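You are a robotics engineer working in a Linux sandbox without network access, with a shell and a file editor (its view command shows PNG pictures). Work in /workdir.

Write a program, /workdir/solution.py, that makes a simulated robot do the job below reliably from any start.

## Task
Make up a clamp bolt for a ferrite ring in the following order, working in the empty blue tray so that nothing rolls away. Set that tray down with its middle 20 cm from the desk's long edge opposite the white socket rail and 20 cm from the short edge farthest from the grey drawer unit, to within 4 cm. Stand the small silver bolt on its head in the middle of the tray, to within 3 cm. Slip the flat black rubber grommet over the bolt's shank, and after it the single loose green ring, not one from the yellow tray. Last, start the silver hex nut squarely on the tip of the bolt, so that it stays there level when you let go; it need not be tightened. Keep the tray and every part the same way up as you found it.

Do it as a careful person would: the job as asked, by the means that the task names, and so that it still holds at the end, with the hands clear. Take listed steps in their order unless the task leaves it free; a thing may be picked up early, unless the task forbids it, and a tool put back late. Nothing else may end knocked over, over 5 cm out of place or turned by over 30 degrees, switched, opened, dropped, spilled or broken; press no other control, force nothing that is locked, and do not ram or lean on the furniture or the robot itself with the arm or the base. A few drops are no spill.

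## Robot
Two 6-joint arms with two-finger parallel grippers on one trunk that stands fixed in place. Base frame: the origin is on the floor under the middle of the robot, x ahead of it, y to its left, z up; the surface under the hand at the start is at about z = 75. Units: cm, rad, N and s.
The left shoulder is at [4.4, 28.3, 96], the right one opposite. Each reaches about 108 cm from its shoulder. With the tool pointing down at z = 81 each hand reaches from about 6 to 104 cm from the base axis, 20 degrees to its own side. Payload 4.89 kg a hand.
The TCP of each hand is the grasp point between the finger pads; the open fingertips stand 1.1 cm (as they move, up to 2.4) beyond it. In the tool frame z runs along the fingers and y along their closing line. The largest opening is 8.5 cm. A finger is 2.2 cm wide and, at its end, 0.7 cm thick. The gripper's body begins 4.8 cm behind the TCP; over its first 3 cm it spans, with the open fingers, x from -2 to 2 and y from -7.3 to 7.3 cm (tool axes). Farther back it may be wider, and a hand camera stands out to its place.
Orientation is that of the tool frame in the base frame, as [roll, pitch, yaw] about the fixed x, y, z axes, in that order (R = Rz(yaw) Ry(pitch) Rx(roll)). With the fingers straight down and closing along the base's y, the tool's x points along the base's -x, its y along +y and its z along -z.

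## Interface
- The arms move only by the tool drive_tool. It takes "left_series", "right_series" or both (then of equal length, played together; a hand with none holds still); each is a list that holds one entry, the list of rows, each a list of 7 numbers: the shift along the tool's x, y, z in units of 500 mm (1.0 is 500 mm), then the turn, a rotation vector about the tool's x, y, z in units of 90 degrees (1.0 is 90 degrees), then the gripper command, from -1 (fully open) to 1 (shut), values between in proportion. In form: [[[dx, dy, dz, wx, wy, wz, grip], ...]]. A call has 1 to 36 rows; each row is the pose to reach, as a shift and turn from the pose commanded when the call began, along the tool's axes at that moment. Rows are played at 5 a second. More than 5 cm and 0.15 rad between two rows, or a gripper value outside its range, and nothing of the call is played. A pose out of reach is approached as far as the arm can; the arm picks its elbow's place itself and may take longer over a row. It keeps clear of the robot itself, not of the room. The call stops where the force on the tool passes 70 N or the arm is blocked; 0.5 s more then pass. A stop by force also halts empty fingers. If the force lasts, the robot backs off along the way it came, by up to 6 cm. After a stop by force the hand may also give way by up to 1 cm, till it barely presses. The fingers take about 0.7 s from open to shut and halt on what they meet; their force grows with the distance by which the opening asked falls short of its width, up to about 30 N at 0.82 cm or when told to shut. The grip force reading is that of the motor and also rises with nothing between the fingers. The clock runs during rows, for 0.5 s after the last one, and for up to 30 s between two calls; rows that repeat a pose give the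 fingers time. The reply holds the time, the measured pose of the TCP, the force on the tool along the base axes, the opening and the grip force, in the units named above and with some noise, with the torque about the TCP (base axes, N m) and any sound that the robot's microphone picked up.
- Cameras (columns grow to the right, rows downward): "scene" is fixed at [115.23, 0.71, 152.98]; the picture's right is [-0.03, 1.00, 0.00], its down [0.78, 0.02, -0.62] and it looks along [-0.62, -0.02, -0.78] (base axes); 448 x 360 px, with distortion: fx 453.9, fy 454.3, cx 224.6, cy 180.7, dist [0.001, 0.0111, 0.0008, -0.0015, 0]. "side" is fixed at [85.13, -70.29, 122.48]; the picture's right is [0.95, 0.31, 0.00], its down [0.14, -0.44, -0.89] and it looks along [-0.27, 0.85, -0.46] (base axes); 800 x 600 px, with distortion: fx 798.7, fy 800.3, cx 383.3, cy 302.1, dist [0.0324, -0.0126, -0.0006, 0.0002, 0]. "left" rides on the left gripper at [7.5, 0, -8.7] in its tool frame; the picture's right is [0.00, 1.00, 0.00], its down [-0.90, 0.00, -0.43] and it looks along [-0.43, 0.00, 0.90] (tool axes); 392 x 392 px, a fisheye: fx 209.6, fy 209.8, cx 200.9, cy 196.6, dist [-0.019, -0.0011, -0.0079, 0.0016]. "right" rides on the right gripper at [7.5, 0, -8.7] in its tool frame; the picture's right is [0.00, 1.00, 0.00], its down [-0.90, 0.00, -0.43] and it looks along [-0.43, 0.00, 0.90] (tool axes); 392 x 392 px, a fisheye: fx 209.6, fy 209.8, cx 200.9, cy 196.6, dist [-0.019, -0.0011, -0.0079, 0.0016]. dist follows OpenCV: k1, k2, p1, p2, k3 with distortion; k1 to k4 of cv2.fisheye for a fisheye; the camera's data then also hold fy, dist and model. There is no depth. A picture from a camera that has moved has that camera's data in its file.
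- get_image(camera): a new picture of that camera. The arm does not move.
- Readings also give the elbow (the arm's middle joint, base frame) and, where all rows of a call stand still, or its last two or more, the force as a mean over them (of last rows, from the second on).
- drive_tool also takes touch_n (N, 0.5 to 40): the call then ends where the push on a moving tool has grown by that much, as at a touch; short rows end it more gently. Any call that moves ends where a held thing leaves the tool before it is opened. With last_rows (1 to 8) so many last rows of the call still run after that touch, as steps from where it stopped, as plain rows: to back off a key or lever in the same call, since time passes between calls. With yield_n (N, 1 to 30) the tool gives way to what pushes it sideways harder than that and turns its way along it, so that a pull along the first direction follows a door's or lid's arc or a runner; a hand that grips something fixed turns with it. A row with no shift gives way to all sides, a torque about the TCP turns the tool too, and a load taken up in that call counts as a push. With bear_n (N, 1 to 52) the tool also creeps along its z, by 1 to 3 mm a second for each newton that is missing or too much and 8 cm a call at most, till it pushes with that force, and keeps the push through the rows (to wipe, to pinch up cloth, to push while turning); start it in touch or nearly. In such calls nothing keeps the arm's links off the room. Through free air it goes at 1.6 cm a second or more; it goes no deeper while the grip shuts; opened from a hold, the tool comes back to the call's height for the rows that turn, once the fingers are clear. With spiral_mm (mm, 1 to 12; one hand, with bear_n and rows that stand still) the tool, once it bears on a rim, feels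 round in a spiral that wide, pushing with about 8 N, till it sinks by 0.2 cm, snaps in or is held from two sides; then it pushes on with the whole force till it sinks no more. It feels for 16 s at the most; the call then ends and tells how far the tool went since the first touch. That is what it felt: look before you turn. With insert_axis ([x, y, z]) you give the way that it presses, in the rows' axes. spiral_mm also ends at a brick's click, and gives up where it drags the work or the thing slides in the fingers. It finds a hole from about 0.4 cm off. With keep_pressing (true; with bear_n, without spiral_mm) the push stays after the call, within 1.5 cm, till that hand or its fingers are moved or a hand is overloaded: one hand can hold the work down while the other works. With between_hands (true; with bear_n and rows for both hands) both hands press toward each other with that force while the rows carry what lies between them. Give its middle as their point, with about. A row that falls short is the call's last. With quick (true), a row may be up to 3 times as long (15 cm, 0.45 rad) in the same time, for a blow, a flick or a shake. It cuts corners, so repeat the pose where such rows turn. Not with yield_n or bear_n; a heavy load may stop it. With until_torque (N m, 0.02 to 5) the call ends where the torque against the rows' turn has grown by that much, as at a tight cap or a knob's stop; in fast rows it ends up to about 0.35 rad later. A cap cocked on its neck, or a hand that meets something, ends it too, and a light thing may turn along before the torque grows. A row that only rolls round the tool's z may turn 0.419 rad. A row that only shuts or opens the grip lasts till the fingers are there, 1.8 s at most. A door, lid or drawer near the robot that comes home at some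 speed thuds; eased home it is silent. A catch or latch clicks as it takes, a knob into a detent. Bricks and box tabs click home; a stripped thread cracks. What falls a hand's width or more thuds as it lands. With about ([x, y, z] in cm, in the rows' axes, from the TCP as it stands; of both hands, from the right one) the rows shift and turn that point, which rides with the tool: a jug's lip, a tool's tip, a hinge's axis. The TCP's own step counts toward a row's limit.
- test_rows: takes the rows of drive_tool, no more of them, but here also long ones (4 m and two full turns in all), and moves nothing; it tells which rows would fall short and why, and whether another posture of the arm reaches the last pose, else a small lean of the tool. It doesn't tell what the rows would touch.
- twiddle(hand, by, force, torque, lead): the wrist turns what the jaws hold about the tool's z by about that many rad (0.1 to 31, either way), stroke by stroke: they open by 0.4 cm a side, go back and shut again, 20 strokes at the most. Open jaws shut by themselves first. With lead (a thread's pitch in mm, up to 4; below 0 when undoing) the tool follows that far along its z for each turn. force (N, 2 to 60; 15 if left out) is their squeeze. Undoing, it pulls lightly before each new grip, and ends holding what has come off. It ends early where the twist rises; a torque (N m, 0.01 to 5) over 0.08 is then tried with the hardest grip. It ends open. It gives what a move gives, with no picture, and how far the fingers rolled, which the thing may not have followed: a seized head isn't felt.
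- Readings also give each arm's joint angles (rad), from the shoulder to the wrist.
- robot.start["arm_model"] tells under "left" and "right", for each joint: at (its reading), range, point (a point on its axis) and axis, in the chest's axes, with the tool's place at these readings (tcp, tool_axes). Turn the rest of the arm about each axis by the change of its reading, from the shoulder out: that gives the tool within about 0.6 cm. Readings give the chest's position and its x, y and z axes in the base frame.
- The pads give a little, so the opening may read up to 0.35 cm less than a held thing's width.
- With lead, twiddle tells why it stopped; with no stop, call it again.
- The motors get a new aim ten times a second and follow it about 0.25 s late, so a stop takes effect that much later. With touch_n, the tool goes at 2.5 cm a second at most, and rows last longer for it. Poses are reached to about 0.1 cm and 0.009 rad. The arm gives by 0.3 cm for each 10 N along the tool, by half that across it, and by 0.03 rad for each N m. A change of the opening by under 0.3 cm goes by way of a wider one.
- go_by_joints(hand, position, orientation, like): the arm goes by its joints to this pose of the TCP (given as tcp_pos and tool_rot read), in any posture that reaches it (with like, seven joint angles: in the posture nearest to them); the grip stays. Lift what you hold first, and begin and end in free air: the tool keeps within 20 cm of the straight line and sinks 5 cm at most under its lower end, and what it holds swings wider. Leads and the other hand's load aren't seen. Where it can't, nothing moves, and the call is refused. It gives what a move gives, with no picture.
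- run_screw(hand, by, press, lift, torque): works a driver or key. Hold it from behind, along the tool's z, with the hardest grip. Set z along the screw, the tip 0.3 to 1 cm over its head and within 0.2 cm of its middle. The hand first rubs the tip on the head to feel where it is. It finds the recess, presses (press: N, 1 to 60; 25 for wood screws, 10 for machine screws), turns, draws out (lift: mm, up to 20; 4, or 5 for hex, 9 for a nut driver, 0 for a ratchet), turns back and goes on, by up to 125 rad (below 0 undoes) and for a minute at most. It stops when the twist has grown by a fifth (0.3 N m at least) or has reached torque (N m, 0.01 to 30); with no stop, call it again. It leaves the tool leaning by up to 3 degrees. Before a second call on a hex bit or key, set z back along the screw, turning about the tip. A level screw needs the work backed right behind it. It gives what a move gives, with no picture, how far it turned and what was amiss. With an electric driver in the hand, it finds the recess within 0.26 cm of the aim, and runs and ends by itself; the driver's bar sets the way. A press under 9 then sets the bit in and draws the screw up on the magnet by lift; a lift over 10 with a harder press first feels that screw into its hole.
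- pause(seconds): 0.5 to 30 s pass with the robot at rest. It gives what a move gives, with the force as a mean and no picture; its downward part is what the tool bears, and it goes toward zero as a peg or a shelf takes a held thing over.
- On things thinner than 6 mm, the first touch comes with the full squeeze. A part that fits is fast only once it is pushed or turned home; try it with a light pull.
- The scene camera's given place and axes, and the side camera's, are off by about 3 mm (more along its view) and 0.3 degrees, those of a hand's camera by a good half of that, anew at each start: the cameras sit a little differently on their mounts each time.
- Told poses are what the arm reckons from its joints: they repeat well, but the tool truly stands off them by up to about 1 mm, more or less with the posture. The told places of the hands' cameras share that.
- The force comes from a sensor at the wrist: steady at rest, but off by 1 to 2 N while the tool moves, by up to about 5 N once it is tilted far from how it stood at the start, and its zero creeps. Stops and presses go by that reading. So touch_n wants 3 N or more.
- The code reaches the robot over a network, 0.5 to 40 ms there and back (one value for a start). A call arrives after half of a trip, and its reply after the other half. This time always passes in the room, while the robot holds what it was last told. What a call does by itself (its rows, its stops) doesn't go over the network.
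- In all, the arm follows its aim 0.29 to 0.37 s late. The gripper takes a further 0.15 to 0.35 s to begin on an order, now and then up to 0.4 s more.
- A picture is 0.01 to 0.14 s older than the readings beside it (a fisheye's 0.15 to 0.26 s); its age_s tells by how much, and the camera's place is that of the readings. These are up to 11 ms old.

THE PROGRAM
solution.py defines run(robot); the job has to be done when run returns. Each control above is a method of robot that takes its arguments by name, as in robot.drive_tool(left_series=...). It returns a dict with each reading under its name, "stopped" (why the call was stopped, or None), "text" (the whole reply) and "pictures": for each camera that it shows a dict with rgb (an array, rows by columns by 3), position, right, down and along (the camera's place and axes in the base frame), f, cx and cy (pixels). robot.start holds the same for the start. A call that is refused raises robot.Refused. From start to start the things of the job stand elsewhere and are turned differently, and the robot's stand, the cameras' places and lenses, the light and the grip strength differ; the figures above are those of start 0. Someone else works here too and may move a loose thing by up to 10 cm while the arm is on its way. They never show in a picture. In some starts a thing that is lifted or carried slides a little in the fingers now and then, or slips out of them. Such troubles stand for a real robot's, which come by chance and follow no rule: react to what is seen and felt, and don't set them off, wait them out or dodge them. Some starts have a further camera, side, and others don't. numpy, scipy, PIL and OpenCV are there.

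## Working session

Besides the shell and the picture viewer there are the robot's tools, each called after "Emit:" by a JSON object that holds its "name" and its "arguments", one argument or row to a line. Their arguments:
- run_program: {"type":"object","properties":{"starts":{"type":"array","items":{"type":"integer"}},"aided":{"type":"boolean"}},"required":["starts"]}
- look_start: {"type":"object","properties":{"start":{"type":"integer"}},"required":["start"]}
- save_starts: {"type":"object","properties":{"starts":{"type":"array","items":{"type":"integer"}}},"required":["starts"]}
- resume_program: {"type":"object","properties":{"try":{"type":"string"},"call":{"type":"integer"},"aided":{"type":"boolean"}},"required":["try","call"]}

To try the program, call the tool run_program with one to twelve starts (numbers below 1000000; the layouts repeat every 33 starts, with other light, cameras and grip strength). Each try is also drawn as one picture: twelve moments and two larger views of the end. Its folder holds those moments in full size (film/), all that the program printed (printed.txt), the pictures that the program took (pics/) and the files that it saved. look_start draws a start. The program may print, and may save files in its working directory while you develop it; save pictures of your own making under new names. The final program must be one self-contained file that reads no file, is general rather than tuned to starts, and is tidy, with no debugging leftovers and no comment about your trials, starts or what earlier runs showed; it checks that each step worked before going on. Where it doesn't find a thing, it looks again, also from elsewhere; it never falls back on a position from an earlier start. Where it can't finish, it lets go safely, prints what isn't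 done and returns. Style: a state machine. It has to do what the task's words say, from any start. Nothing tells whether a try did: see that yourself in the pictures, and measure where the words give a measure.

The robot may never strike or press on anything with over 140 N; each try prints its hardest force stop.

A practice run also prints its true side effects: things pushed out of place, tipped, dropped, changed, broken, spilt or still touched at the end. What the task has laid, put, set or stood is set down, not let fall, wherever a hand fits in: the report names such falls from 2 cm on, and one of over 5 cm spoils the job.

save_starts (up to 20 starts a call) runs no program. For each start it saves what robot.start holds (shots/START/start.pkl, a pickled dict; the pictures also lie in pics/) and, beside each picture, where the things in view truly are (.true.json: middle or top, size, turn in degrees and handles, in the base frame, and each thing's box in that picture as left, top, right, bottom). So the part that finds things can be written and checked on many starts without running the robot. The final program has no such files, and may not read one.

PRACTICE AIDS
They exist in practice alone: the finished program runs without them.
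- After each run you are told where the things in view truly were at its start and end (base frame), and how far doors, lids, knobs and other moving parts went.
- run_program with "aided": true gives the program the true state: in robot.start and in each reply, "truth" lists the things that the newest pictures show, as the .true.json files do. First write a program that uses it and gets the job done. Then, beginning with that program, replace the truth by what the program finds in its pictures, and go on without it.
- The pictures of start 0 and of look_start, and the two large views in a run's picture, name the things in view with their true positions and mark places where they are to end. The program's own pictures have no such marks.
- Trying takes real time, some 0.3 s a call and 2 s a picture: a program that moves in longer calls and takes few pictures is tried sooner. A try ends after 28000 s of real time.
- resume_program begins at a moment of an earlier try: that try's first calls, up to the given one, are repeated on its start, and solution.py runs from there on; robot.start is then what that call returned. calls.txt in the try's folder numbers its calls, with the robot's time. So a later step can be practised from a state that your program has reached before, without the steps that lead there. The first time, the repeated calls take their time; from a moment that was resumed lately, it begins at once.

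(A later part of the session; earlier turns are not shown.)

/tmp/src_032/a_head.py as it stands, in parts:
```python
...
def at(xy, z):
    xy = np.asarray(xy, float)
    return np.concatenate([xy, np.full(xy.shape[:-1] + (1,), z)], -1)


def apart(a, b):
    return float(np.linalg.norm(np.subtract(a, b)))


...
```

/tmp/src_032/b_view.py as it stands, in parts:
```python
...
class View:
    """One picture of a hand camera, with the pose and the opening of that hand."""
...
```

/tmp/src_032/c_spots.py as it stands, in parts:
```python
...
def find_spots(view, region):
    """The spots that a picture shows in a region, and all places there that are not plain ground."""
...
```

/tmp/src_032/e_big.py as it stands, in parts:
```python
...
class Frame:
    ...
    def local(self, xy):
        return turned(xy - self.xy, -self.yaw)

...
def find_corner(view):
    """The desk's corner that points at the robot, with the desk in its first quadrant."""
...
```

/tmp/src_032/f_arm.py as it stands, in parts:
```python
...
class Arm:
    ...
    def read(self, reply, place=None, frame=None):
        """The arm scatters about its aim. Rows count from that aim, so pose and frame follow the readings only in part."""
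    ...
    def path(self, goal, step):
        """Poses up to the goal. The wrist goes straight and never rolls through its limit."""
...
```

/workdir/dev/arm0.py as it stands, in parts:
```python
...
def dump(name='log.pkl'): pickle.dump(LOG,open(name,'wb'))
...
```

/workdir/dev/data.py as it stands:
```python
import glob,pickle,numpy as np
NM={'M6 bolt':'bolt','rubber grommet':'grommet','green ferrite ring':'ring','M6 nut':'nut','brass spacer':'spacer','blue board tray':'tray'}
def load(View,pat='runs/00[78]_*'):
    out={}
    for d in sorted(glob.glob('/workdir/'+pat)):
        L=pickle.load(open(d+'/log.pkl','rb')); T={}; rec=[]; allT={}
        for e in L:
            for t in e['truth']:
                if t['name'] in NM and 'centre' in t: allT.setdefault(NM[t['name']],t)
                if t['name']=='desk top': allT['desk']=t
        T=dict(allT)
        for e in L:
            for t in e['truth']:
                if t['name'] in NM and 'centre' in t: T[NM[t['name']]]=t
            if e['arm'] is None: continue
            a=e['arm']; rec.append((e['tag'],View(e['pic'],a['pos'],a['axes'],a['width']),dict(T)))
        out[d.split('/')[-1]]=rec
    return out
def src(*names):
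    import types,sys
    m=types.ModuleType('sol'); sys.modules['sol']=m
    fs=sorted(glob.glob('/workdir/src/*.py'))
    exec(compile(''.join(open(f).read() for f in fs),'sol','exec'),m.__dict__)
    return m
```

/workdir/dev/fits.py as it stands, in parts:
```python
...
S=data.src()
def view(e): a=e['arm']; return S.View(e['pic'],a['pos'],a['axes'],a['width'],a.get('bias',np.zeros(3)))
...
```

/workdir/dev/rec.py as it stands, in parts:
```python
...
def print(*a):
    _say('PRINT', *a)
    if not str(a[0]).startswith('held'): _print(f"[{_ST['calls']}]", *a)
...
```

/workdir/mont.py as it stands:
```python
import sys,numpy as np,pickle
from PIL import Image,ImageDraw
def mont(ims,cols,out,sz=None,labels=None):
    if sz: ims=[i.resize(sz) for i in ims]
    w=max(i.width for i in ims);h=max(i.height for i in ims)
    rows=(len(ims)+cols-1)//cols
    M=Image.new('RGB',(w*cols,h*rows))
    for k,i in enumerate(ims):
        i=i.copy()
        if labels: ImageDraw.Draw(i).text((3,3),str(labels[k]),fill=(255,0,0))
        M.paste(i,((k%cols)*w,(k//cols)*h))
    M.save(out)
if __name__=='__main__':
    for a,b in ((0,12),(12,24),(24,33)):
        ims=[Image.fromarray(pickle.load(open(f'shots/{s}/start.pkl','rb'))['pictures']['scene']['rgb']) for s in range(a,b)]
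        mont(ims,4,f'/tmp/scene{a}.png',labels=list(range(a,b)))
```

View /workdir/start0/pics/000_side.png

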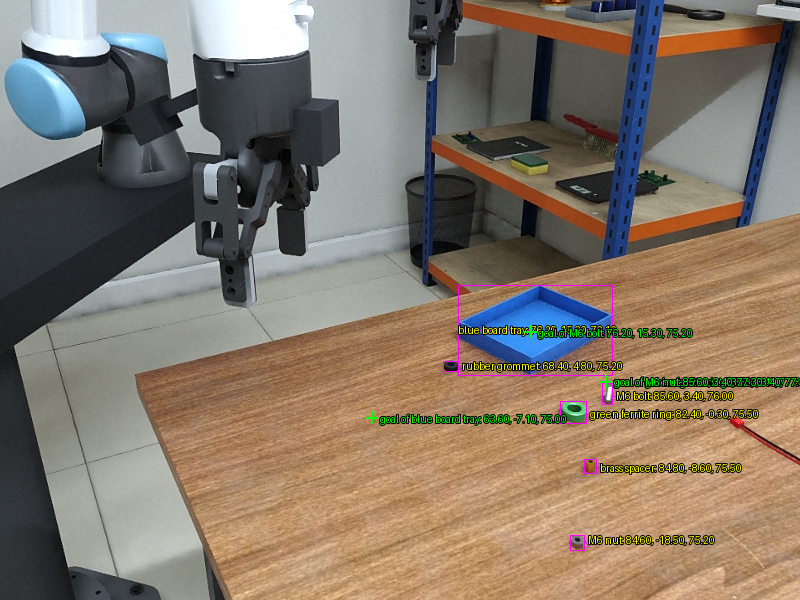

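```bash
cd /workdir && cat > dev/tall.py <<'E'
import json,glob,numpy as np,collections
rows=collections.defaultdict(list)
for s in range(33):
    T={}
    for f in glob.glob(f'shots/{s}/pics/*.true.json'):
        for t in json.load(open(f))['things']:
            k=(t['name'],tuple(t.get('centre',t.get('top',[0]))))
            T[k]=t
    desk=[t for t in T.values() if t['name']=='desk top'][0]
    c=np.array(desk['top'][:2])
    for t in T.values():
        if 'centre' in t:
            top=t.get('foot_top_z',[0,t.get('top_z',0)])[1]
            rows[t['name']].append((s,*(np.array(t['centre'][:2])),top,*(np.array(t['centre'][:2])-c),*t.get('size',[0,0,0])))
for n,r in sorted(rows.items(),key=lambda x:-np.max(np.array(x[1])[:,3])):
    r=np.array(r)
    print(f"{n:32s} n{len(r):3d} top {r[:,3].min():.1f}-{r[:,3].max():.1f} x {r[:,1].min():.0f}..{r[:,1].max():.0f} y {r[:,2].min():.0f}..{r[:,2].max():.0f}  rel x {r[:,4].min():.0f}..{r[:,4].max():.0f} y {r[:,5].min():.0f}..{r[:,5].max():.0f} size {r[0,6:]}")
E
python dev/tall.py; grep -n "" runs/032_start218/trace.txt | head -80 | cut -c1-220
```

```text
1:[3 5s] find_desk () -> SURVEY b(63.3,10.4,76.0) g(96.0,20.2,75.2) n(88.9,-29.9,75.2) r(76.9,5.7,75.5) t(86.6,30.9,76.1)
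2:[27 53s] scan ()
3:[27 53s] survey () -> SET_TRAY b(63.3,10.4,76.0) g(96.0,20.2,75.2) n(88.9,-29.9,75.2) r(76.9,5.7,75.5) t(86.6,30.9,76.1)
4:[36 80s] lower left None at [81.6  33.15 78.24] F[0.0, 0.0, 0.6] h1.11 t-0.00
5:[37 87s] close True w0.21 gf39.4
6:[40 104s] lower left -0.02 at [62.94 -1.24 78.22] F[-0.8, 0.2, 1.0] h0.06 t-0.00
7:[42 109s] set_tray () -> INSPECT b(63.3,10.4,76.0) g(96.0,20.2,75.2) n(88.9,-29.9,75.2) r(76.9,5.7,75.5) t(63.5,-6.6,76.1)
8:[45 112s] inspect () -> STAND_BOLT b(63.3,10.4,76.0) g(96.0,20.2,75.2) n(88.9,-29.9,75.2) r(76.9,5.7,75.5) t(63.5,-6.6,76.1)
9:[47 115s]   #16 locate/look_closely/look_at nut(63.13,10.21) m0.62
10:[47 115s]   #16 locate/look_closely/look_at bolt(63.13,10.24) m0.95
11:[47 115s]   #16 locate/look_closely/look_at spacer(63.52,10.29) m0.81
12:[47 115s] locate ('bolt',) bolt [63.13 10.24] m0.95
13:[50 119s]   #17 stand_bolt/pick/measure bolt(63.09,10.25) m0.89
14:[52 127s] lower left -0.12 at [63.07 10.26 77.3 ] F[-0.2, 0.7, 1.1] h-0.18 t-0.00
15:[55 141s] close True w0.56 gf12.7
16:[55 141s] pick bolt left h6.11 t0.00 al0.0 turns1 -> [63.09 10.25] b(63.3,10.3,76.0) g(96.0,20.2,75.2) n(88.9,-29.9,75.2) r(76.9,5.7,75.5) t(63.5,-6.6,76.1)
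17:[58 155s] lower left -0.12 at [63.42 -6.77 78.1 ] F[0.1, 0.0, 1.1] h-0.52 t0.00
18:[60 160s] stand_bolt () -> INSPECT b(63.6,-6.8,76.2) g(96.0,20.2,75.2) n(88.9,-29.9,75.2) r(76.9,5.7,75.5) t(63.5,-6.6,76.1)
19:[69 179s]   #20 inspect/find_stack/opposite_views bolt(63.62,-6.86) m0.90
20:[69 179s]   #20 inspect/find_stack/opposite_views bolt(63.63,-6.86) grommet(63.63,-6.86) m0.80
21:[69 179s]   #20 inspect/find_stack/opposite_views bolt(63.72,-6.70) m0.83
22:[69 179s]   #20 inspect/find_stack/opposite_views bolt(63.62,-6.69) grommet(63.71,-6.76) m0.90
23:[69 179s] read_stack b[ 0.31 -0.04]m0.83 par [0.11 0.16] axis [63.36 -6.73] bias [0. 0. 0.]
24:[69 179s] inspect () -> ADD_GROMMET b(63.6,-6.8,76.2) g(96.0,20.2,75.2) n(88.9,-29.9,75.2) r(76.9,5.7,75.5) t(63.5,-6.6,76.1)
25:[73 193s]   #21 locate/look_closely/look_at grommet(96.05,20.09) m0.73
26:[73 193s]   #21 locate/look_closely/look_at spacer(96.04,20.13) m0.80
27:[73 193s] locate ('grommet',) grommet [96.05 20.09] m0.78
28:[76 197s]   #22 mount/pick/measure grommet(96.11,20.07) m0.72
29:[78 206s] lower left -0.11 at [96.13 20.   77.37] F[-0.1, -0.5, 0.3] h2.09 t-0.20
30:[81 215s] close True w1.5 gf28.0
31:[81 215s] pick grommet left h2.09 t-0.20 al0.0 turns1 -> [96.18 20.11] b(63.6,-6.8,76.2) g(96.2,20.3,75.3,T1) n(88.9,-29.9,75.2) r(76.9,5.7,75.5) t(63.5,-6.6,76.1)
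32:[85 239s] lower left -0.04 at [59.57 -6.86 77.84] F[0.5, -0.1, 0.8] h-3.14 t-0.20
33:[87 243s] mount ('grommet',) -> INSPECT b(63.6,-6.8,76.2) g(59.5,-6.8,75.5) n(88.9,-29.9,75.2) r(76.9,5.7,75.5) t(63.5,-6.6,76.1)
34:[96 265s]   #25 inspect/find_stack/opposite_views bolt(63.67,-6.80) m0.90
35:[96 265s]   #25 inspect/find_stack/opposite_views bolt(63.67,-6.80) grommet(63.70,-6.83) m0.78
36:[96 265s]   #25 inspect/find_stack/opposite_views bolt(63.62,-6.79) m0.83
37:[96 265s]   #25 inspect/find_stack/opposite_views bolt(63.60,-7.10) grommet(63.62,-7.06) m0.86
38:[96 265s] read_stack b[-0.03 -0.02]m0.83 par [-0.05  0.02] axis [63.67 -6.78] bias [ 0.02 -0.09 -0.  ]
39:[96 265s] inspect () -> ADD_GROMMET b(63.6,-6.8,76.2) g(59.5,-6.8,75.5) n(88.9,-29.9,75.2) r(76.9,5.7,75.5) t(63.5,-6.6,76.1)
40:[99 274s]   #26 locate/look_closely/look_at grommet(59.52,-6.79) m0.90
41:[99 274s] locate ('grommet',) grommet [59.52 -6.79] m0.92
42:[102 278s]   #27 centre_bolt/pick/measure bolt(63.65,-6.79) m0.90
43:[104 286s] lower right 0.01 at [63.65 -6.76 77.63] F[0.5, -0.1, 0.8] h-0.35 t-0.00
44:[107 296s] close True w0.59 gf43.2
45:[111 311s] close True w0.59 gf42.6
46:[111 311s] pick bolt right h5.93 t0.00 al0.0 turns2 -> [63.62 -6.81] b(63.6,-6.8,76.3) g(59.5,-6.8,75.5) n(88.9,-29.9,75.2) r(76.9,5.7,75.5) t(63.5,-6.6,76.1)
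47:[117 320s]   #28 mount/pick/measure grommet(59.46,-6.78) m0.84
48:[119 329s] lower right 0.03 at [59.42 -6.79 77.61] F[-0.5, 0.3, 1.4] h0.87 t-0.00
49:[122 338s] close True w1.61 gf24.7
50:[126 352s] close True w1.57 gf24.8
51:[130 365s] close True w1.57 gf25.2
52:[130 365s] pick grommet right h0.87 t0.00 al0.0 turns3 -> [59.55 -6.87] b(63.6,-6.8,76.2) g(59.6,-6.9,75.5) n(88.9,-29.9,75.2) r(76.9,5.7,75.5) t(63.5,-6.6,76.1)
53:[136 381s] lower right 0.01 at [63.62 -6.78 78.19] F[0.1, 0.2, 1.4] h0.35 t-0.00
54:[138 385s] mount ('grommet',) -> INSPECT b(63.6,-6.8,76.2) g(63.6,-6.8,75.9) n(88.9,-29.9,75.2) r(76.9,5.7,75.5) t(63.5,-6.6,76.1)
55:[146 400s]   #31 inspect/find_stack/opposite_views bolt(63.73,-6.87) m0.80
56:[146 400s]   #31 inspect/find_stack/opposite_views bolt(63.71,-6.85) grommet(63.75,-6.82) m0.93
57:[146 400s]   #31 inspect/find_stack/opposite_views bolt(63.41,-6.95) m0.87
58:[146 400s]   #31 inspect/find_stack/opposite_views bolt(63.48,-6.88) grommet(63.52,-6.82) m0.95
59:[146 400s] read_stack b[-0.03 -0.05]m0.93 g[ 0.02 -0.  ]m0.57 par [-0.23 -0.02] axis [63.62 -6.81] bias [ 0.01 -0.09 -0.  ]
60:[146 400s] inspect () -> ADD_RING b(63.6,-6.8,76.2) g(63.6,-6.8,75.9) n(88.9,-29.9,75.2) r(76.9,5.7,75.5) t(63.5,-6.6,76.1)
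61:[151 412s]   #33 locate/look_closely/look_at spacer(77.10,5.68) m0.80
62:[151 412s]   #33 locate/look_closely/look_at ring(76.94,5.61) m0.95
63:[151 412s] locate ('ring',) ring [76.94  5.61] m0.89
64:[154 417s]   #34 centre_bolt/pick/measure bolt(63.64,-6.86) grommet(63.68,-6.81) m0.92
65:[156 426s] lower right 0.04 at [63.64 -6.85 77.66] F[-0.2, 0.1, 1.3] h-0.35 t0.00
66:[159 435s] close True w0.59 gf42.9
67:[163 450s] close True w0.59 gf42.7
68:[163 450s] pick bolt right h5.93 t0.00 al0.0 turns2 -> [63.64 -6.86] b(63.7,-6.8,76.2) g(63.7,-6.8,75.9) n(88.9,-29.9,75.2) r(76.9,5.7,75.5) t(63.5,-6.6,76.1)
69:[168 458s]   #35 mount/pick/measure ring(76.88,5.59) m0.94
70:[170 467s] lower right -0.0 at [76.95  5.58 77.31] F[-0.7, 0.4, 1.2] h0.87 t-0.00
71:[173 476s] close True w2.42 gf29.5
72:[173 476s] pick ring right h0.87 t0.00 al0.0 turns1 -> [76.86  5.61] b(63.7,-6.8,76.2) g(63.7,-6.8,75.9) n(88.9,-29.9,75.2) r(76.9,5.7,75.5) t(63.5,-6.6,76.1)
73:[187 504s] lower right 0.05 at [63.64 -6.81 78.81] F[-0.5, 0.1, 2.0] h0.36 t-0.00
74:[189 509s] mount ('ring',) -> INSPECT b(63.7,-6.8,76.2) g(63.7,-6.8,75.9) n(88.9,-29.9,75.2) r(63.7,-6.8,76.6) t(63.5,-6.6,76.1)
75:[196 522s]   nut gain -0.26 [-0.31 -1.13]
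76:[196 522s]   nut gain -0.31 [-0.61 -1.04]
77:[196 522s] read_stack b[ 0.04 -0.05]m0.00 g[ 0.04 -0.05]m0.00 r[0.13 0.  ]m0.82 par [ 0.1  -0.11] axis [63.64 -6.86] bias [-0.04 -0.07 -0.  ]
78:[196 522s] inspect () -> START_NUT b(63.7,-6.8,76.2) g(63.7,-6.8,75.9) n(88.9,-29.9,75.2) r(63.7,-6.8,76.6) t(63.5,-6.6,76.1)
79:[199 535s]   #39 locate/look_closely/look_at spacer(69.18,-0.58) m0.50
80:[201 537s]   #40 locate/look_closely/look_at spacer(55.90,-1.39) m0.54Traceback (most recent call last):
  File "/workdir/dev/tall.py", line 9, in <module>
    desk=[t for t in T.values() if t['name']=='desk top'][0]
         ~~~~~~~~~~~~~~~~~~~~~~~~~~~~~~~~~~~~~~~~~~~~~~~~^^^
IndexError: list index out of range
```

```bash
cd /workdir && cat > dev/tall.py <<'E'
import json,glob,numpy as np,collections,pickle
rows=collections.defaultdict(list)
def add(s,things):
    desk=[t for t in things if t['name']=='desk top']
    for t in things:
        if 'centre' in t:
            top=t.get('foot_top_z',[0,t.get('top_z',0)])[1]
            rows[t['name']].append((s,*(np.array(t['centre'][:2])),top,*t.get('size',[0,0,0])))
for s in range(33):
    T={}
    for f in glob.glob(f'shots/{s}/pics/*.true.json'):
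        for t in json.load(open(f))['things']:
            T[(t['name'],tuple(t.get('centre',t.get('top',[0]))))]=t
    add(s,list(T.values()))
for n,r in sorted(rows.items(),key=lambda x:-np.max(np.array(x[1])[:,3])):
    r=np.array(r)
    print(f"{n:32s} n{len(r):3d} top {r[:,3].min():.1f}-{r[:,3].max():.1f} x {r[:,1].min():.0f}..{r[:,1].max():.0f} y {r[:,2].min():.0f}..{r[:,2].max():.0f}  size {r[0,4:]}")
E
python dev/tall.py; ls runs/032_start218 runs/007* | head -40
```

```text
power bridge board               n 13 top 80.6-80.6 x 88..102 y -44..-37  size [14.   5.9  5.6]
gate transformer board           n 28 top 77.8-77.8 x 77..91 y -51..-41  size [4.2 4.1 2.8]
red pulse box                    n  9 top 77.3-77.3 x 82..97 y -53..-46  size [4.3 5.3 2.3]
blue board tray                  n 33 top 77.2-77.2 x 60..109 y -0..42  size [15.  11.   2.2]
driver board                     n 23 top 77.1-77.1 x 84..98 y -38..-32  size [4.9 4.8 2.1]
M6 bolt                          n 33 top 77.0-77.0 x 61..106 y -23..27  size [1.1 1.  2. ]
white phono plug                 n  1 top 76.5-76.5 x 101..101 y -31..-31  size [0.9 0.9 3.4]
audio jack plug                  n  1 top 76.4-76.4 x 100..100 y -32..-32  size [0.9 0.9 3.8]
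driver dust cap                  n 15 top 76.3-76.3 x 81..92 y -44..-34  size [0.9 0.9 1.1]
blue plug                        n 14 top 76.3-76.3 x 76..87 y -52..-45  size [0.8 0.6 1.1]
overcurrent sense lead           n  3 top 76.2-76.2 x 83..93 y -53..-49  size [0. 0. 0.]
feedback sense lead              n  3 top 76.1-76.1 x 83..93 y -53..-49  size [0. 0. 0.]
green ferrite ring               n 33 top 76.0-76.0 x 61..95 y -32..20  size [2.3 2.3 1. ]
brass spacer                     n 12 top 76.0-76.0 x 79..90 y -17..-1  size [0.9 0.8 1. ]
transformer wire                 n 53 top 75.9-75.9 x 78..93 y -47..-36  size [0. 0. 0.]
4A gate lead plug                n  7 top 75.7-75.7 x 88..102 y -35..-32  size [0.8 0.6 1.1]
3A gate lead plug                n  3 top 75.7-75.7 x 89..96 y -32..-32  size [0.8 0.6 1.1]
2A gate lead plug                n  1 top 75.7-75.7 x 91..91 y -31..-31  size [0.8 0.6 1.1]
yellow plug                      n  1 top 75.7-75.7 x 83..83 y -49..-49  size [0.8 0.6 1.1]
number 2 gate lead               n  2 top 75.7-75.7 x 101..101 y -24..-24  size [0. 0. 0.]
green plug                       n 28 top 75.6-75.6 x 76..91 y -42..-32  size [0.8 0.6 1.1]
supply lead plug                 n  2 top 75.6-75.6 x 91..94 y -0..3  size [0.8 0.6 1.1]
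rubber grommet                   n 33 top 75.5-75.5 x 68..100 y -12..29  size [1.6 1.6 0.5]
M6 nut                           n 33 top 75.5-75.5 x 44..95 y -36..2  size [1.1 1.  0.5]
number 3 gate lead               n  1 top 75.5-75.5 x 101..101 y -24..-24  size [0. 0. 0.]
number 4 gate lead               n  2 top 75.4-75.4 x 100..100 y -24..-24  size [0. 0. 0.]
driver power lead                n  2 top 75.3-75.3 x 100..100 y -23..-23  size [0. 0. 0.]
pulse rate knob                  n  8 top 0.0-0.0 x 86..90 y -53..-46  size [0. 0. 0.]
pulse width knob                 n  6 top 0.0-0.0 x 88..91 y -55..-48  size [0. 0. 0.]
runs/007_start17:
calls.txt
film
film.png
log.pkl
pics
printed.txt
solution.py

runs/007_start26:
calls.txt
film
film.png
log.pkl
pics
printed.txt
solution.py

runs/032_start218:
calls.txt
film
film.png
log.pkl
pics
printed.txt
solution.py
trace.txt
```

```bash
cd /workdir && python - <<'E'
import pickle
L=pickle.load(open('runs/007_start17/log.pkl','rb'))
print(type(L),len(L))
e=L[3]
print(e.keys() if isinstance(e,dict) else type(e))
for k,v in e.items():
    print(k,str(v)[:300])
E
ls runs/032_start222/pics | head; ls runs/032_start222/pics | wc -l
```

```text
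<class 'list'> 18
dict_keys(['tag', 'cam', 'pic', 'truth', 'arm'])
tag start
cam side
pic {'position': array([138.58, -16.43, 159.02]), 'right': array([0.3131, 0.9497, 0.    ]), 'down': array([ 0.7325, -0.2415, -0.6364]), 'along': array([-0.6044,  0.1993, -0.7713]), 'f': 644.1, 'cx': 383.3, 'cy': 302.1, 'fy': 645.4, 'dist': array([ 0.0324, -0.0126, -0.0006,  0.0002,  0.    ]), 'model': '
truth [{'name': 'blue board tray', 'centre': [105.9, 30.3, 76.1], 'size': [15.0, 11.0, 2.2], 'yaw': 41.0, 'tilt': 0, 'foot_top_z': [75.0, 77.2]}, {'name': 'desk top', 'top': [127.3, 21.2, 75.0], 'size': [154.0, 76.0], 'yaw': -135.0}, {'name': 'M6 bolt', 'centre': [105.6, -9.3, 76.0], 'size': [1.1, 1.0, 2.
arm None
000_left.json
000_left.png
000_right.json
000_right.png
000_scene.json
000_scene.png
000_side.json
000_side.png
003_right.json
003_right.png
512
```

```bash
cd /workdir && cat > dev/tall.py <<'E'
import glob,numpy as np,pickle,collections
def R(a): c,s=np.cos(a),np.sin(a); return np.array([[c,s],[-s,c]])
rows=collections.defaultdict(list)
for f in sorted(glob.glob('runs/00[78]_*/log.pkl')):
    L=pickle.load(open(f,'rb')); T={}
    for e in L:
        for t in e.get('truth') or []:
            T[(t['name'],tuple(t.get('centre',t.get('top',[0]))))]=t
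    desk=[t for t in T.values() if t['name']=='desk top'][0]
    corner=np.array(desk['top'][:2])+np.array([-56.57-28.28,-28.28])
    print(f,corner)
    for t in T.values():
        if 'centre' in t:
            top=t.get('foot_top_z',[0,t.get('top_z',0)])[1]
            loc=(np.array(t['centre'][:2])-corner)@R(np.radians(45))
            rows[t['name']].append((*t['centre'][:2],top,*loc,*t.get('size',[0,0,0])))
for n,r in sorted(rows.items(),key=lambda x:-np.max(np.array(x[1])[:,2])):
    r=np.array(r)
    if r[:,2].max()>76.3 or n in('M6 nut','rubber grommet','green ferrite ring'): print(f"{n:32s} n{len(r):3d} top {r[:,2].min():.1f}-{r[:,2].max():.1f} x {r[:,0].min():.0f}..{r[:,0].max():.0f} y {r[:,1].min():.0f}..{r[:,1].max():.0f} local {r[:,3].min():.0f}..{r[:,3].max():.0f} , {r[:,4].min():.0f}..{r[:,4].max():.0f} size {r[0,5:]}")
E
python dev/tall.py
```

```text
runs/007_start17/log.pkl [42.45 -7.08]
runs/007_start26/log.pkl [ 31.85 -10.58]
runs/008_start30/log.pkl [35.35 -7.08]
runs/008_start34/log.pkl [35.35 -7.08]
runs/008_start35/log.pkl [ 38.85 -10.58]
runs/008_start37/log.pkl [42.45 -7.08]
runs/008_start38/log.pkl [35.35 -7.08]
runs/008_start39/log.pkl [38.85 -3.58]
runs/008_start42/log.pkl [28.25 -7.08]
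runs/008_start52/log.pkl [35.35 -7.08]
runs/008_start56/log.pkl [28.25 -7.08]
runs/008_start58/log.pkl [35.35 -7.08]
runs/008_start60/log.pkl [35.35 -7.08]
runs/008_start64/log.pkl [35.35 -7.08]
bench supply                     n 14 top 88.0-88.0 x 116..130 y -4..3 local 57..57 , 67..67 size [11.  16.5 13. ]
power bridge board               n  9 top 80.6-80.6 x 88..99 y -44..-37 local 66..66 , 19..19 size [14.   5.9  5.6]
cross screwdriver                n 14 top 78.1-78.1 x 118..133 y 17..24 local 44..45 , 83..83 size [20.4  3.4  3.1]
gate transformer board           n 14 top 77.8-77.8 x 77..91 y -48..-41 local 61..61 , 8..8 size [4.2 4.1 2.8]
red pulse box                    n  5 top 77.3-77.3 x 82..90 y -53..-49 local 68..68 , 9..9 size [4.3 5.3 2.3]
blue board tray                  n 14 top 77.2-77.2 x 60..109 y -0..38 local 6..25 , 29..79 size [15.  11.   2.2]
driver board                     n 14 top 77.1-77.1 x 84..98 y -38..-32 local 59..59 , 19..20 size [4.9 4.8 2.1]
M6 bolt                          n 14 top 77.0-77.0 x 61..106 y -23..14 local 13..46 , 10..48 size [1.1 1.  2. ]
black supply lead                n 14 top 77.0-77.0 x 103..117 y -5..2 local 49..49 , 57..57 size [0. 0. 0.]
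red supply lead                  n 14 top 77.0-77.0 x 103..117 y -6..2 local 49..49 , 57..57 size [0. 0. 0.]
pliers                           n 14 top 76.7-76.7 x 110..124 y 30..37 local 29..29 , 87..87 size [17.3  4.   1.6]
white phono plug                 n  4 top 76.5-76.5 x 94..101 y -35..-31 local 63..63 , 30..30 size [0.9 0.9 3.4]
audio jack plug                  n 10 top 76.4-76.4 x 93..104 y -32..-29 local 63..63 , 28..28 size [0.9 0.9 3.8]
green ferrite ring               n 14 top 76.0-76.0 x 63..95 y -32..6 local 21..54 , 2..42 size [2.3 2.3 1. ]
rubber grommet                   n 19 top 75.5-75.5 x 66..104 y -12..29 local 3..49 , 29..63 size [1.6 1.6 0.5]
M6 nut                           n 14 top 75.5-75.5 x 44..95 y -36..-15 local 17..54 , 3..32 size [1.1 1.  0.5]
```

```bash
cd /workdir && cat > /tmp/m.py <<'E'
import pickle,numpy as np,cv2
L=pickle.load(open('runs/032_start218/log.pkl','rb'))
ims=[]
for i in range(1,13):
    im=np.ascontiguousarray(L[i]['pic']['rgb']).copy()
    cv2.putText(im,f"{i} {np.round(L[i]['arm']['pos'])}",(5,20),0,.5,(255,255,0),1)
    ims.append(im)
M=np.vstack([np.hstack(ims[k:k+4]) for k in (0,4,8)])
cv2.imwrite('/tmp/v.png',M[...,::-1])
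E
python /tmp/m.py; grep -n "locate\|scan\|PRINT" runs/032_start218/trace.txt | sed -n '12,200p' | grep -v "#" | cut -c1-200
```

```text
63:[151 412s] locate ('ring',) ring [76.94  5.61] m0.89
82:[235 604s] scan (0.0,)
87:[267 676s] scan (9.0,)
91:[282 708s] PRINT START_NUT: the nut is nowhere to be seen
101:[332 820s] scan (0.0,)
107:[366 901s] scan (9.0,)
112:[384 942s] PRINT START_NUT: the nut is nowhere to be seen
124:[432 1033s] scan (0.0,)
128:[468 1118s] scan (9.0,)
131:[488 1168s] PRINT START_NUT: the nut is nowhere to be seen
140:[538 1275s] scan (0.0,)
142:[572 1358s] scan (9.0,)
145:[593 1420s] PRINT START_NUT: the nut is nowhere to be seen
154:[648 1554s] scan (0.0,)
157:[685 1639s] scan (9.0,)
160:[702 1676s] PRINT START_NUT: the nut is nowhere to be seen
168:[751 1788s] scan (0.0,)
169:[783 1865s] scan (9.0,)
175:[803 1920s] PRINT START_NUT: the nut is nowhere to be seen
186:[859 2060s] scan (0.0,)
187:[894 2146s] scan (9.0,)
195:[910 2191s] locate ('nut',) nut [ 88.91 -29.91] m0.89
207:[935 2261s] locate ('nut',) nut [59.4  -7.13] m0.96
```

View /tmp/v.png

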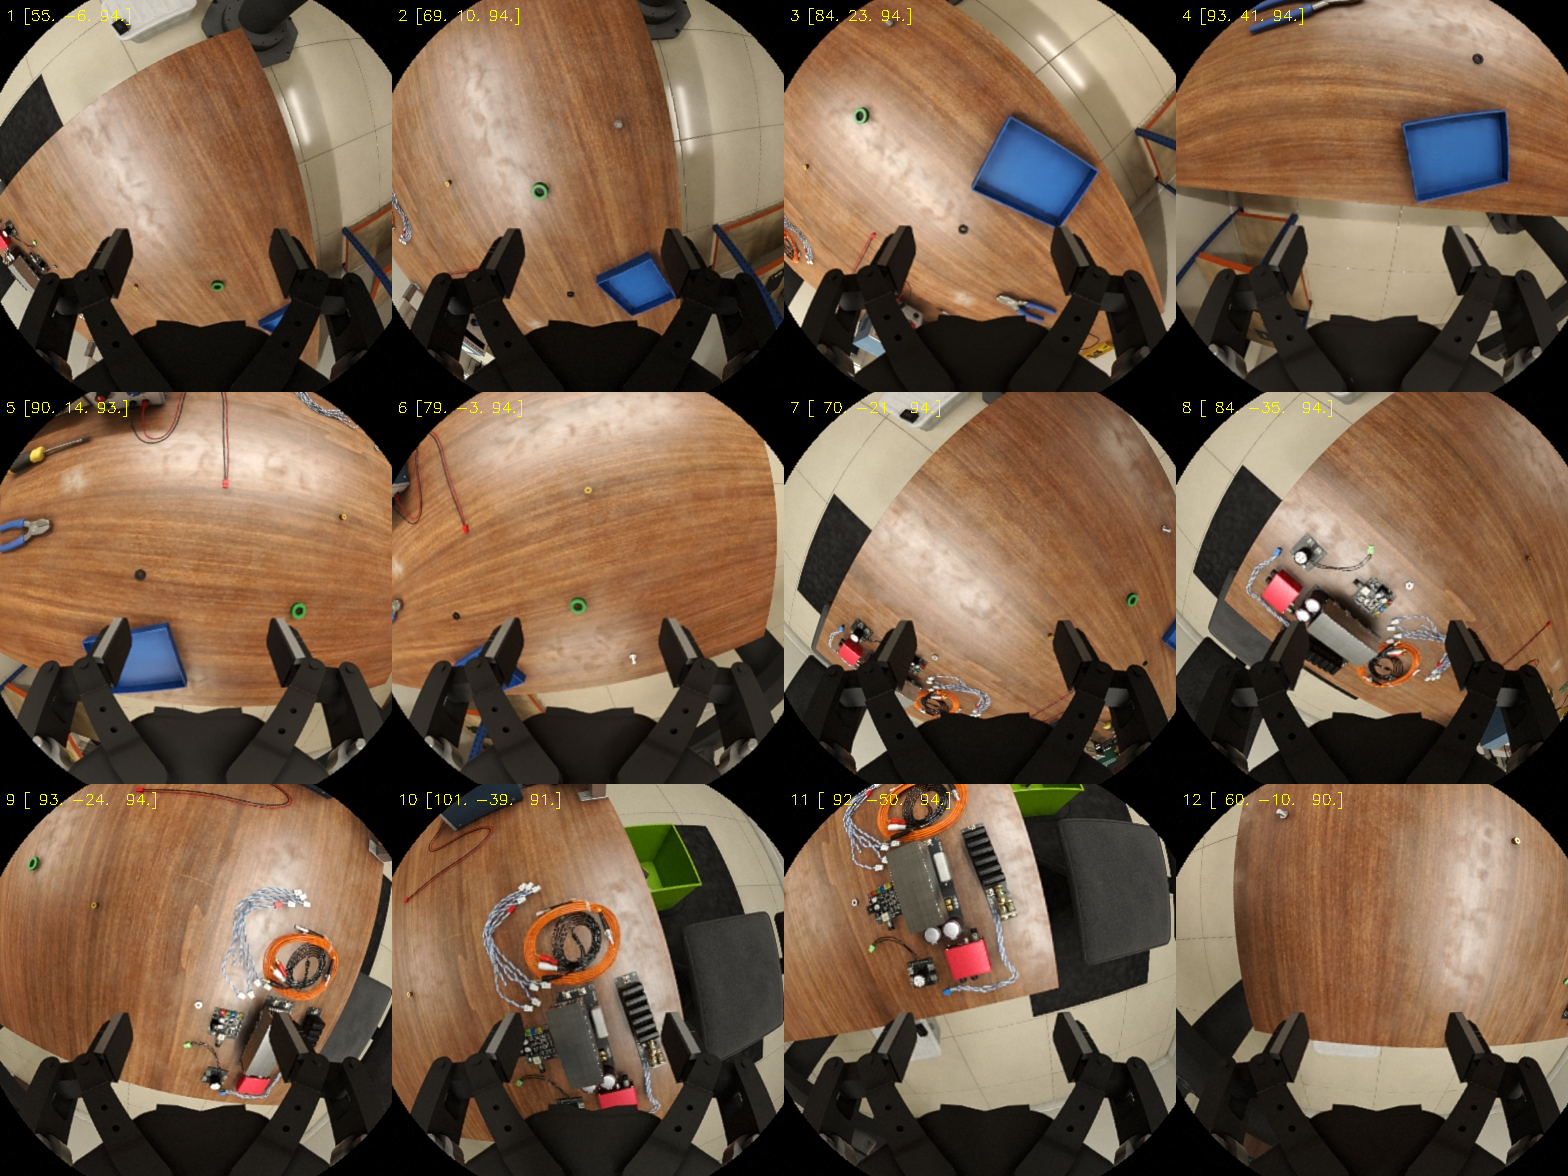

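```bash
cd /workdir && cat dev/fits.py dev/mock.py; ls dev
```

```text
import sys,pickle,numpy as np,cv2
sys.path.insert(0,'/workdir'); sys.path.insert(0,'/workdir/dev')
from mont import mont
from PIL import Image
import data
S=data.src()
def view(e): a=e['arm']; return S.View(e['pic'],a['pos'],a['axes'],a['width'],a.get('bias',np.zeros(3)))
def crop(e,parts=None,half=35,sc=5,draw=True,centre=None):
    v=view(e); parts=parts if parts is not None else [S.Part(**p) for f in e['fits'][:1] for p in f]
    c=v.project(S.at(parts[0].xy,parts[0].z+.6)).astype(int) if parts else np.array([200,200])
    if centre is not None: c=np.array(centre)
    im=np.array(Image.fromarray(v.rgb).crop((c[0]-half,c[1]-half,c[0]+half,c[1]+half)).resize((2*half*sc,)*2,Image.BICUBIC))
    for p in parts if draw else []:
        for q in S.SHAPES[p.kind]:
            sides,r,hole,foot,top=q.sides,q.radius,q.hole,q.foot,q.top
            if sides==4:
                uv=(v.project(q.corners(p.yaw)+S.at(p.xy,p.z))-(c-half)+.5)*sc-.5
                cv2.polylines(im,[cv2.convexHull(np.int32(uv*16))],True,(255,0,0),1,cv2.LINE_AA,4); continue
            for rr,z,n in ((r,top,sides),(r,foot,sides),(hole,top,0)):
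                if not rr: continue
                a=p.yaw+np.arange(n or 40)*2*np.pi/(n or 40); R=rr/np.cos(np.pi/n) if n else rr
                uv=(v.project(S.at(p.xy+R*np.stack([np.cos(a),np.sin(a)],1),p.z+z))-(c-half)+.5)*sc-.5
                cv2.polylines(im,[np.int32(uv*16)],True,(255,0,0) if z==top else (255,255,0),1,cv2.LINE_AA,4)
    return Image.fromarray(im)
def show(items,cols=6,half=35,sc=4,draw=True,both=False,best=False):
    ims=[];lab=[]
    for run,idx in items:
        L=pickle.load(open(f'/workdir/runs/{run}/log.pkl','rb'))
        for i in idx:
            e=L[i]; f=(max(e['fits'],key=lambda g:g[0]['match']) if best else e['fits'][-1]) if e['fits'] else []
            for d in ((False,True) if both else (draw,)):
                ims.append(crop(e,[S.Part(**p) for p in f],half,sc,d)); lab.append(f"{run[4:]} #{i} {e['tag'][-14:]}")
    mont(ims,cols,'/tmp/v.png',labels=lab)
import sys; sys.path.insert(0,'/workdir/dev')
from fits import *
class R:
    def __init__(s,n): s.start=pickle.load(open(f'/workdir/shots/{n%33}/start.pkl','rb'))
def job(run,i,stack=0):
    L=pickle.load(open(f'/workdir/runs/{run}/log.pkl','rb')); e=L[i]; j=S.Job(R(int(run.split('start')[1].split('_')[0])))
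    k=max(k for k in range(i) if 'locate_tray' in L[k]['tag']); j.tray=S.find_tray(view(L[k]))
    j.corner=S.Frame(np.array([0.,-7.]),-np.pi/4); j.arm=j.fitter=j.arms[0]
    j.axis=np.array(e['T']['bolt']['centre'][:2]); j.stack=[S.Part(k,j.axis,75.2+s) for k,s in S.SEATS.items()][:stack]
    return j,e,L
arm0.py
base.py
cornertest.py
data.py
drops.py
e1.py
e2.py
e3.py
e4.py
ends.py
fallen.py
fallen2.py
fit0.py
fits.py
goalobs.py
ident.pkl
ident.py
ident2.pkl
ident2.py
ident2_0.pkl
ident2_1.pkl
ident3.py
meas.pkl
measdata.py
mock.py
quick.py
rec.py
showlog.py
stack.pkl
stackdata.py
stacktest.py
stacktest2.py
stacktest3.py
sub.py
tall.py
tip.py
tip2.py
x1.py
x10.py
x11.py
x12.py
x13.py
x2.py
x20.py
x3.py
x30.py
x31.py
x4.py
x5.py
```

```bash
cd /workdir && cat dev/data.py | head -40; cat > dev/leadtest.py <<'E'
import sys,glob; sys.path.insert(0,'/workdir/dev')
from fits import *
def survey(run):
    L=pickle.load(open(f'{run}/log.pkl','rb'))
    c=S.find_corner(view(L[0]))
    if c is None: return None
    def on_desk(xy):
        l=c.local(xy); return np.all((l>0)&(l<S.DESK_SIZE),-1)
    sp=[];T=None
    for i,e in enumerate(L[1:],1):
        if 'survey' not in e['tag']: break
        sp+=[(i,s) for s in S.find_spots(view(e),on_desk)[0]]; T=e['T']
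    return sp,T
if __name__=='__main__':
    sp,T=survey('runs/032_start218')
    n=np.array(T['nut']['centre'][:2])
    for i,s in sp:
        if S.apart(s.xy,n)<3 or (s.colour=='silver' and s.weight>.02): print(i,s.xy.round(1),s.colour,round(s.weight,3),'NUT' if S.apart(s.xy,n)<1.3 else '')
E
python dev/leadtest.py
```

```text
import glob,pickle,numpy as np
NM={'M6 bolt':'bolt','rubber grommet':'grommet','green ferrite ring':'ring','M6 nut':'nut','brass spacer':'spacer','blue board tray':'tray'}
def load(View,pat='runs/00[78]_*'):
    out={}
    for d in sorted(glob.glob('/workdir/'+pat)):
        L=pickle.load(open(d+'/log.pkl','rb')); T={}; rec=[]; allT={}
        for e in L:
            for t in e['truth']:
                if t['name'] in NM and 'centre' in t: allT.setdefault(NM[t['name']],t)
                if t['name']=='desk top': allT['desk']=t
        T=dict(allT)
        for e in L:
            for t in e['truth']:
                if t['name'] in NM and 'centre' in t: T[NM[t['name']]]=t
            if e['arm'] is None: continue
            a=e['arm']; rec.append((e['tag'],View(e['pic'],a['pos'],a['axes'],a['width']),dict(T)))
        out[d.split('/')[-1]]=rec
    return out
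def src(*names):
    import types,sys
    m=types.ModuleType('sol'); sys.modules['sol']=m
    fs=sorted(glob.glob('/workdir/src/*.py'))
    exec(compile(''.join(open(f).read() for f in fs),'sol','exec'),m.__dict__)
    return m
1 [45.7 -8. ] silver 0.508 
1 [46.2 -4.4] silver 0.488 
1 [53.5  2.2] silver 0.442 
1 [60.2  0.5] silver 0.466 
2 [54.   2.3] silver 0.447 
2 [56.3 14.1] silver 0.487 
2 [60.4  0.9] silver 0.445 
2 [61.3 19.1] silver 0.52 
2 [63.3 10.4] silver 1.0 
2 [65.3 19.4] silver 0.438 
2 [67.9  7.5] silver 0.499 
2 [69.2  9.1] silver 0.483 
2 [72.  20.6] silver 0.461 
3 [63.1 10.1] silver 1.0 
3 [68.2  8.1] silver 0.473 
3 [69.9  9.9] silver 0.441 
3 [70.9 25.5] silver 0.559 
3 [74.8 23.2] silver 0.518 
4 [91.5 37.2] silver 0.044 
4 [94.6 50.9] silver 0.5 
4 [97.  54.7] silver 0.908 
4 [102.3  36.7] silver 0.452 
4 [109.1  65.5] silver 0.408 
4 [115.5  58.9] silver 0.499 
5 [102.6 -12.7] silver 0.445 
5 [106.1  37.9] silver 0.448 
5 [107.9  39.3] silver 0.456 
5 [108.7  -6.2] silver 0.454 
5 [110.1   6.4] silver 0.081 
5 [111.3   0.8] silver 0.113 
5 [113.1  18.1] silver 0.416 
5 [113.3  27.8] silver 0.062 
5 [116.6  19.8] silver 0.313 
6 [ 52.6 -23.2] silver 0.596 
6 [63.5 10.3] silver 1.0 
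6 [ 66.7 -21.6] silver 0.457 
6 [ 68.6 -25.1] silver 0.461 
6 [ 70.2 -23.5] silver 0.445 
6 [ 70.5 -17.5] silver 0.474 
6 [75.8 15.8] silver 0.474 
6 [ 89.8 -15.8] silver 0.443 
6 [100.5   0.2] silver 0.253 
6 [101.9   9.2] silver 0.455 
6 [104.   -2.9] silver 0.259 
6 [104.3 -10.9] silver 0.481 
6 [108.2  -6.6] silver 0.363 
7 [50.4 -1.3] silver 0.603 
7 [54.1  2. ] silver 0.606 
7 [ 59.5 -22.5] silver 0.493 
7 [ 59.9 -27.6] silver 0.501 
7 [ 60.2 -12. ] silver 0.451 
7 [63.3 10.8] silver 0.955 
7 [ 67.8 -11.4] silver 0.452 
7 [70.5 10.2] silver 0.447 
7 [ 88.8 -30. ] silver 0.429 NUT
8 [ 86.1 -41. ] silver 0.252 
8 [ 88.9 -30. ] silver 0.48 NUT
8 [ 92.3 -39.6] silver 0.077 
8 [ 92.3 -33.6] silver 0.057 
8 [ 94.7 -27. ] silver 0.381 
8 [ 98.7 -24.4] silver 0.197 
9 [ 81.2 -12.8] silver 0.42 
9 [ 88.1 -37.5] silver 0.039 
9 [ 88.8 -30. ] silver 0.453 NUT
9 [ 95.7 -18.3] silver 0.465 
9 [101.6 -20.8] silver 0.214 
9 [108.3 -22.9] silver 0.236 
10 [ 95.6 -42.9] silver 0.233 
10 [ 98.4 -39.9] silver 0.157 
10 [101.6 -20.8] silver 0.078 
10 [109.  -23.1] silver 0.251 
10 [111.5  -8.9] silver 0.305 
10 [129.3 -20.5] silver 0.357 
11 [ 83.6 -44.4] silver 0.066 
11 [ 88.1 -55.3] silver 0.076 
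11 [ 88.9 -30. ] silver 0.336 NUT
11 [ 91.9 -33.2] silver 0.104 
11 [ 95.1 -27. ] silver 0.111 
11 [ 95.3 -31.6] silver 0.099 
11 [ 96.6 -42. ] silver 0.228 
11 [ 98.3 -31. ] silver 0.022 
11 [ 98.9 -23.5] silver 0.185 
11 [100.5 -38.1] silver 0.074 
```

```bash
cd /workdir && ls runs | grep -v "^00[0-6]" | tr '\n' ' '; cat > dev/leaddata.py <<'E'
import sys,glob,pickle,types,numpy as np
from multiprocessing import Pool
sys.path.insert(0,'/workdir/dev')
txt=''.join(open(f).read() for f in sorted(glob.glob('/workdir/src/*.py')))
import re
txt2=re.sub(r'spots.append\(Spot\(share @ xy\[near\], name, float\(weight\)\)\)','spots.append((share @ xy[near], name, float(energy[i,j]), float(crowding[tuple(middle)]), float(np.linalg.norm(at(xy[i,j],75)-view.eye))))',txt)
assert txt2!=txt
S=types.ModuleType('sol'); sys.modules['sol']=S; exec(compile(txt2,'sol','exec'),S.__dict__)
def view(e): a=e['arm']; return S.View(e['pic'],a['pos'],a['axes'],a['width'],a.get('bias',np.zeros(3)))
def one(run):
    L=pickle.load(open(f'{run}/log.pkl','rb'))
    if not L or 'T' not in L[0] or len(L)<8 or 'survey' not in L[2]['tag']: return None
    c=S.find_corner(view(L[0]))
    if c is None: return None
    def on_desk(xy):
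        l=c.local(xy); return np.all((l>0)&(l<S.DESK_SIZE),-1)
    sp=[];T=None
    for i,e in enumerate(L[1:],1):
        if 'survey' not in e['tag']:
            if sp: break
            continue
        sp+=[(i,*s) for s in S.find_spots(view(e),on_desk)[0]]; T=e['T']
    return run,sp,{k:t['centre'][:2] for k,t in T.items()}
if __name__=='__main__':
    runs=[f[:-8] for f in sorted(glob.glob('runs/0[1-9]*/log.pkl'))]
    with Pool(2) as p: out=[r for r in p.map(one,runs,1) if r]
    pickle.dump(out,open('dev/lead.pkl','wb')); print([r[0][5:] for r in out])
E
time python dev/leaddata.py
```

```text
007_start17 007_start26 008_start30 008_start34 008_start35 008_start37 008_start38 008_start39 008_start42 008_start52 008_start56 008_start58 008_start60 008_start64 009_start0 009_start30 010_start0 010_start30 011_start30 012_start0 012_start12 012_start30 013_start0 014_start0 014_start12 015_start0 015_start12 016_start0 016_start12 016_start30 016_start4 017_start12 017_start30 018_start1 018_start2 018_start3 018_start5 018_start6 018_start7 018_start8 018_start9 019_start1 019_start2 019_start5 019_start7 020_start1 020_start3 020_start5 020_start9 021_start1 021_start2 021_start7 022_start2 023_start1 023_start2 024_start0 024_start4 025_start3 025_start5 025_start6 025_start7 025_start8 025_start9 026_start1 026_start2 026_start8 026_start9 027_start110 027_start113 027_start114 028_start0 028_start12 028_start6 029_start0 029_start12 029_start6 030_start0 030_start12 030_start6 031_start0 031_start12 031_start6 032_start208 032_start211 032_start214 032_start216 032_start217 032_start218 032_start219 032_start220 032_start221 032_start222 ['010_start0', '010_start30', '012_start0', '012_start12', '012_start30', '018_start1', '018_start2', '018_start3', '018_start5',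 '018_start6', '018_start7', '018_start8', '018_start9', '023_start1', '023_start2', '025_start3', '025_start5', '025_start6', '025_start7', '025_start8', '025_start9', '026_start1', '026_start2', '026_start8', '026_start9', '032_start208', '032_start211', '032_start214', '032_start216', '032_start217', '032_start218', '032_start219', '032_start220', '032_start221', '032_start222']
real	1m39.779s
user	2m47.347s
sys	0m11.464s
```

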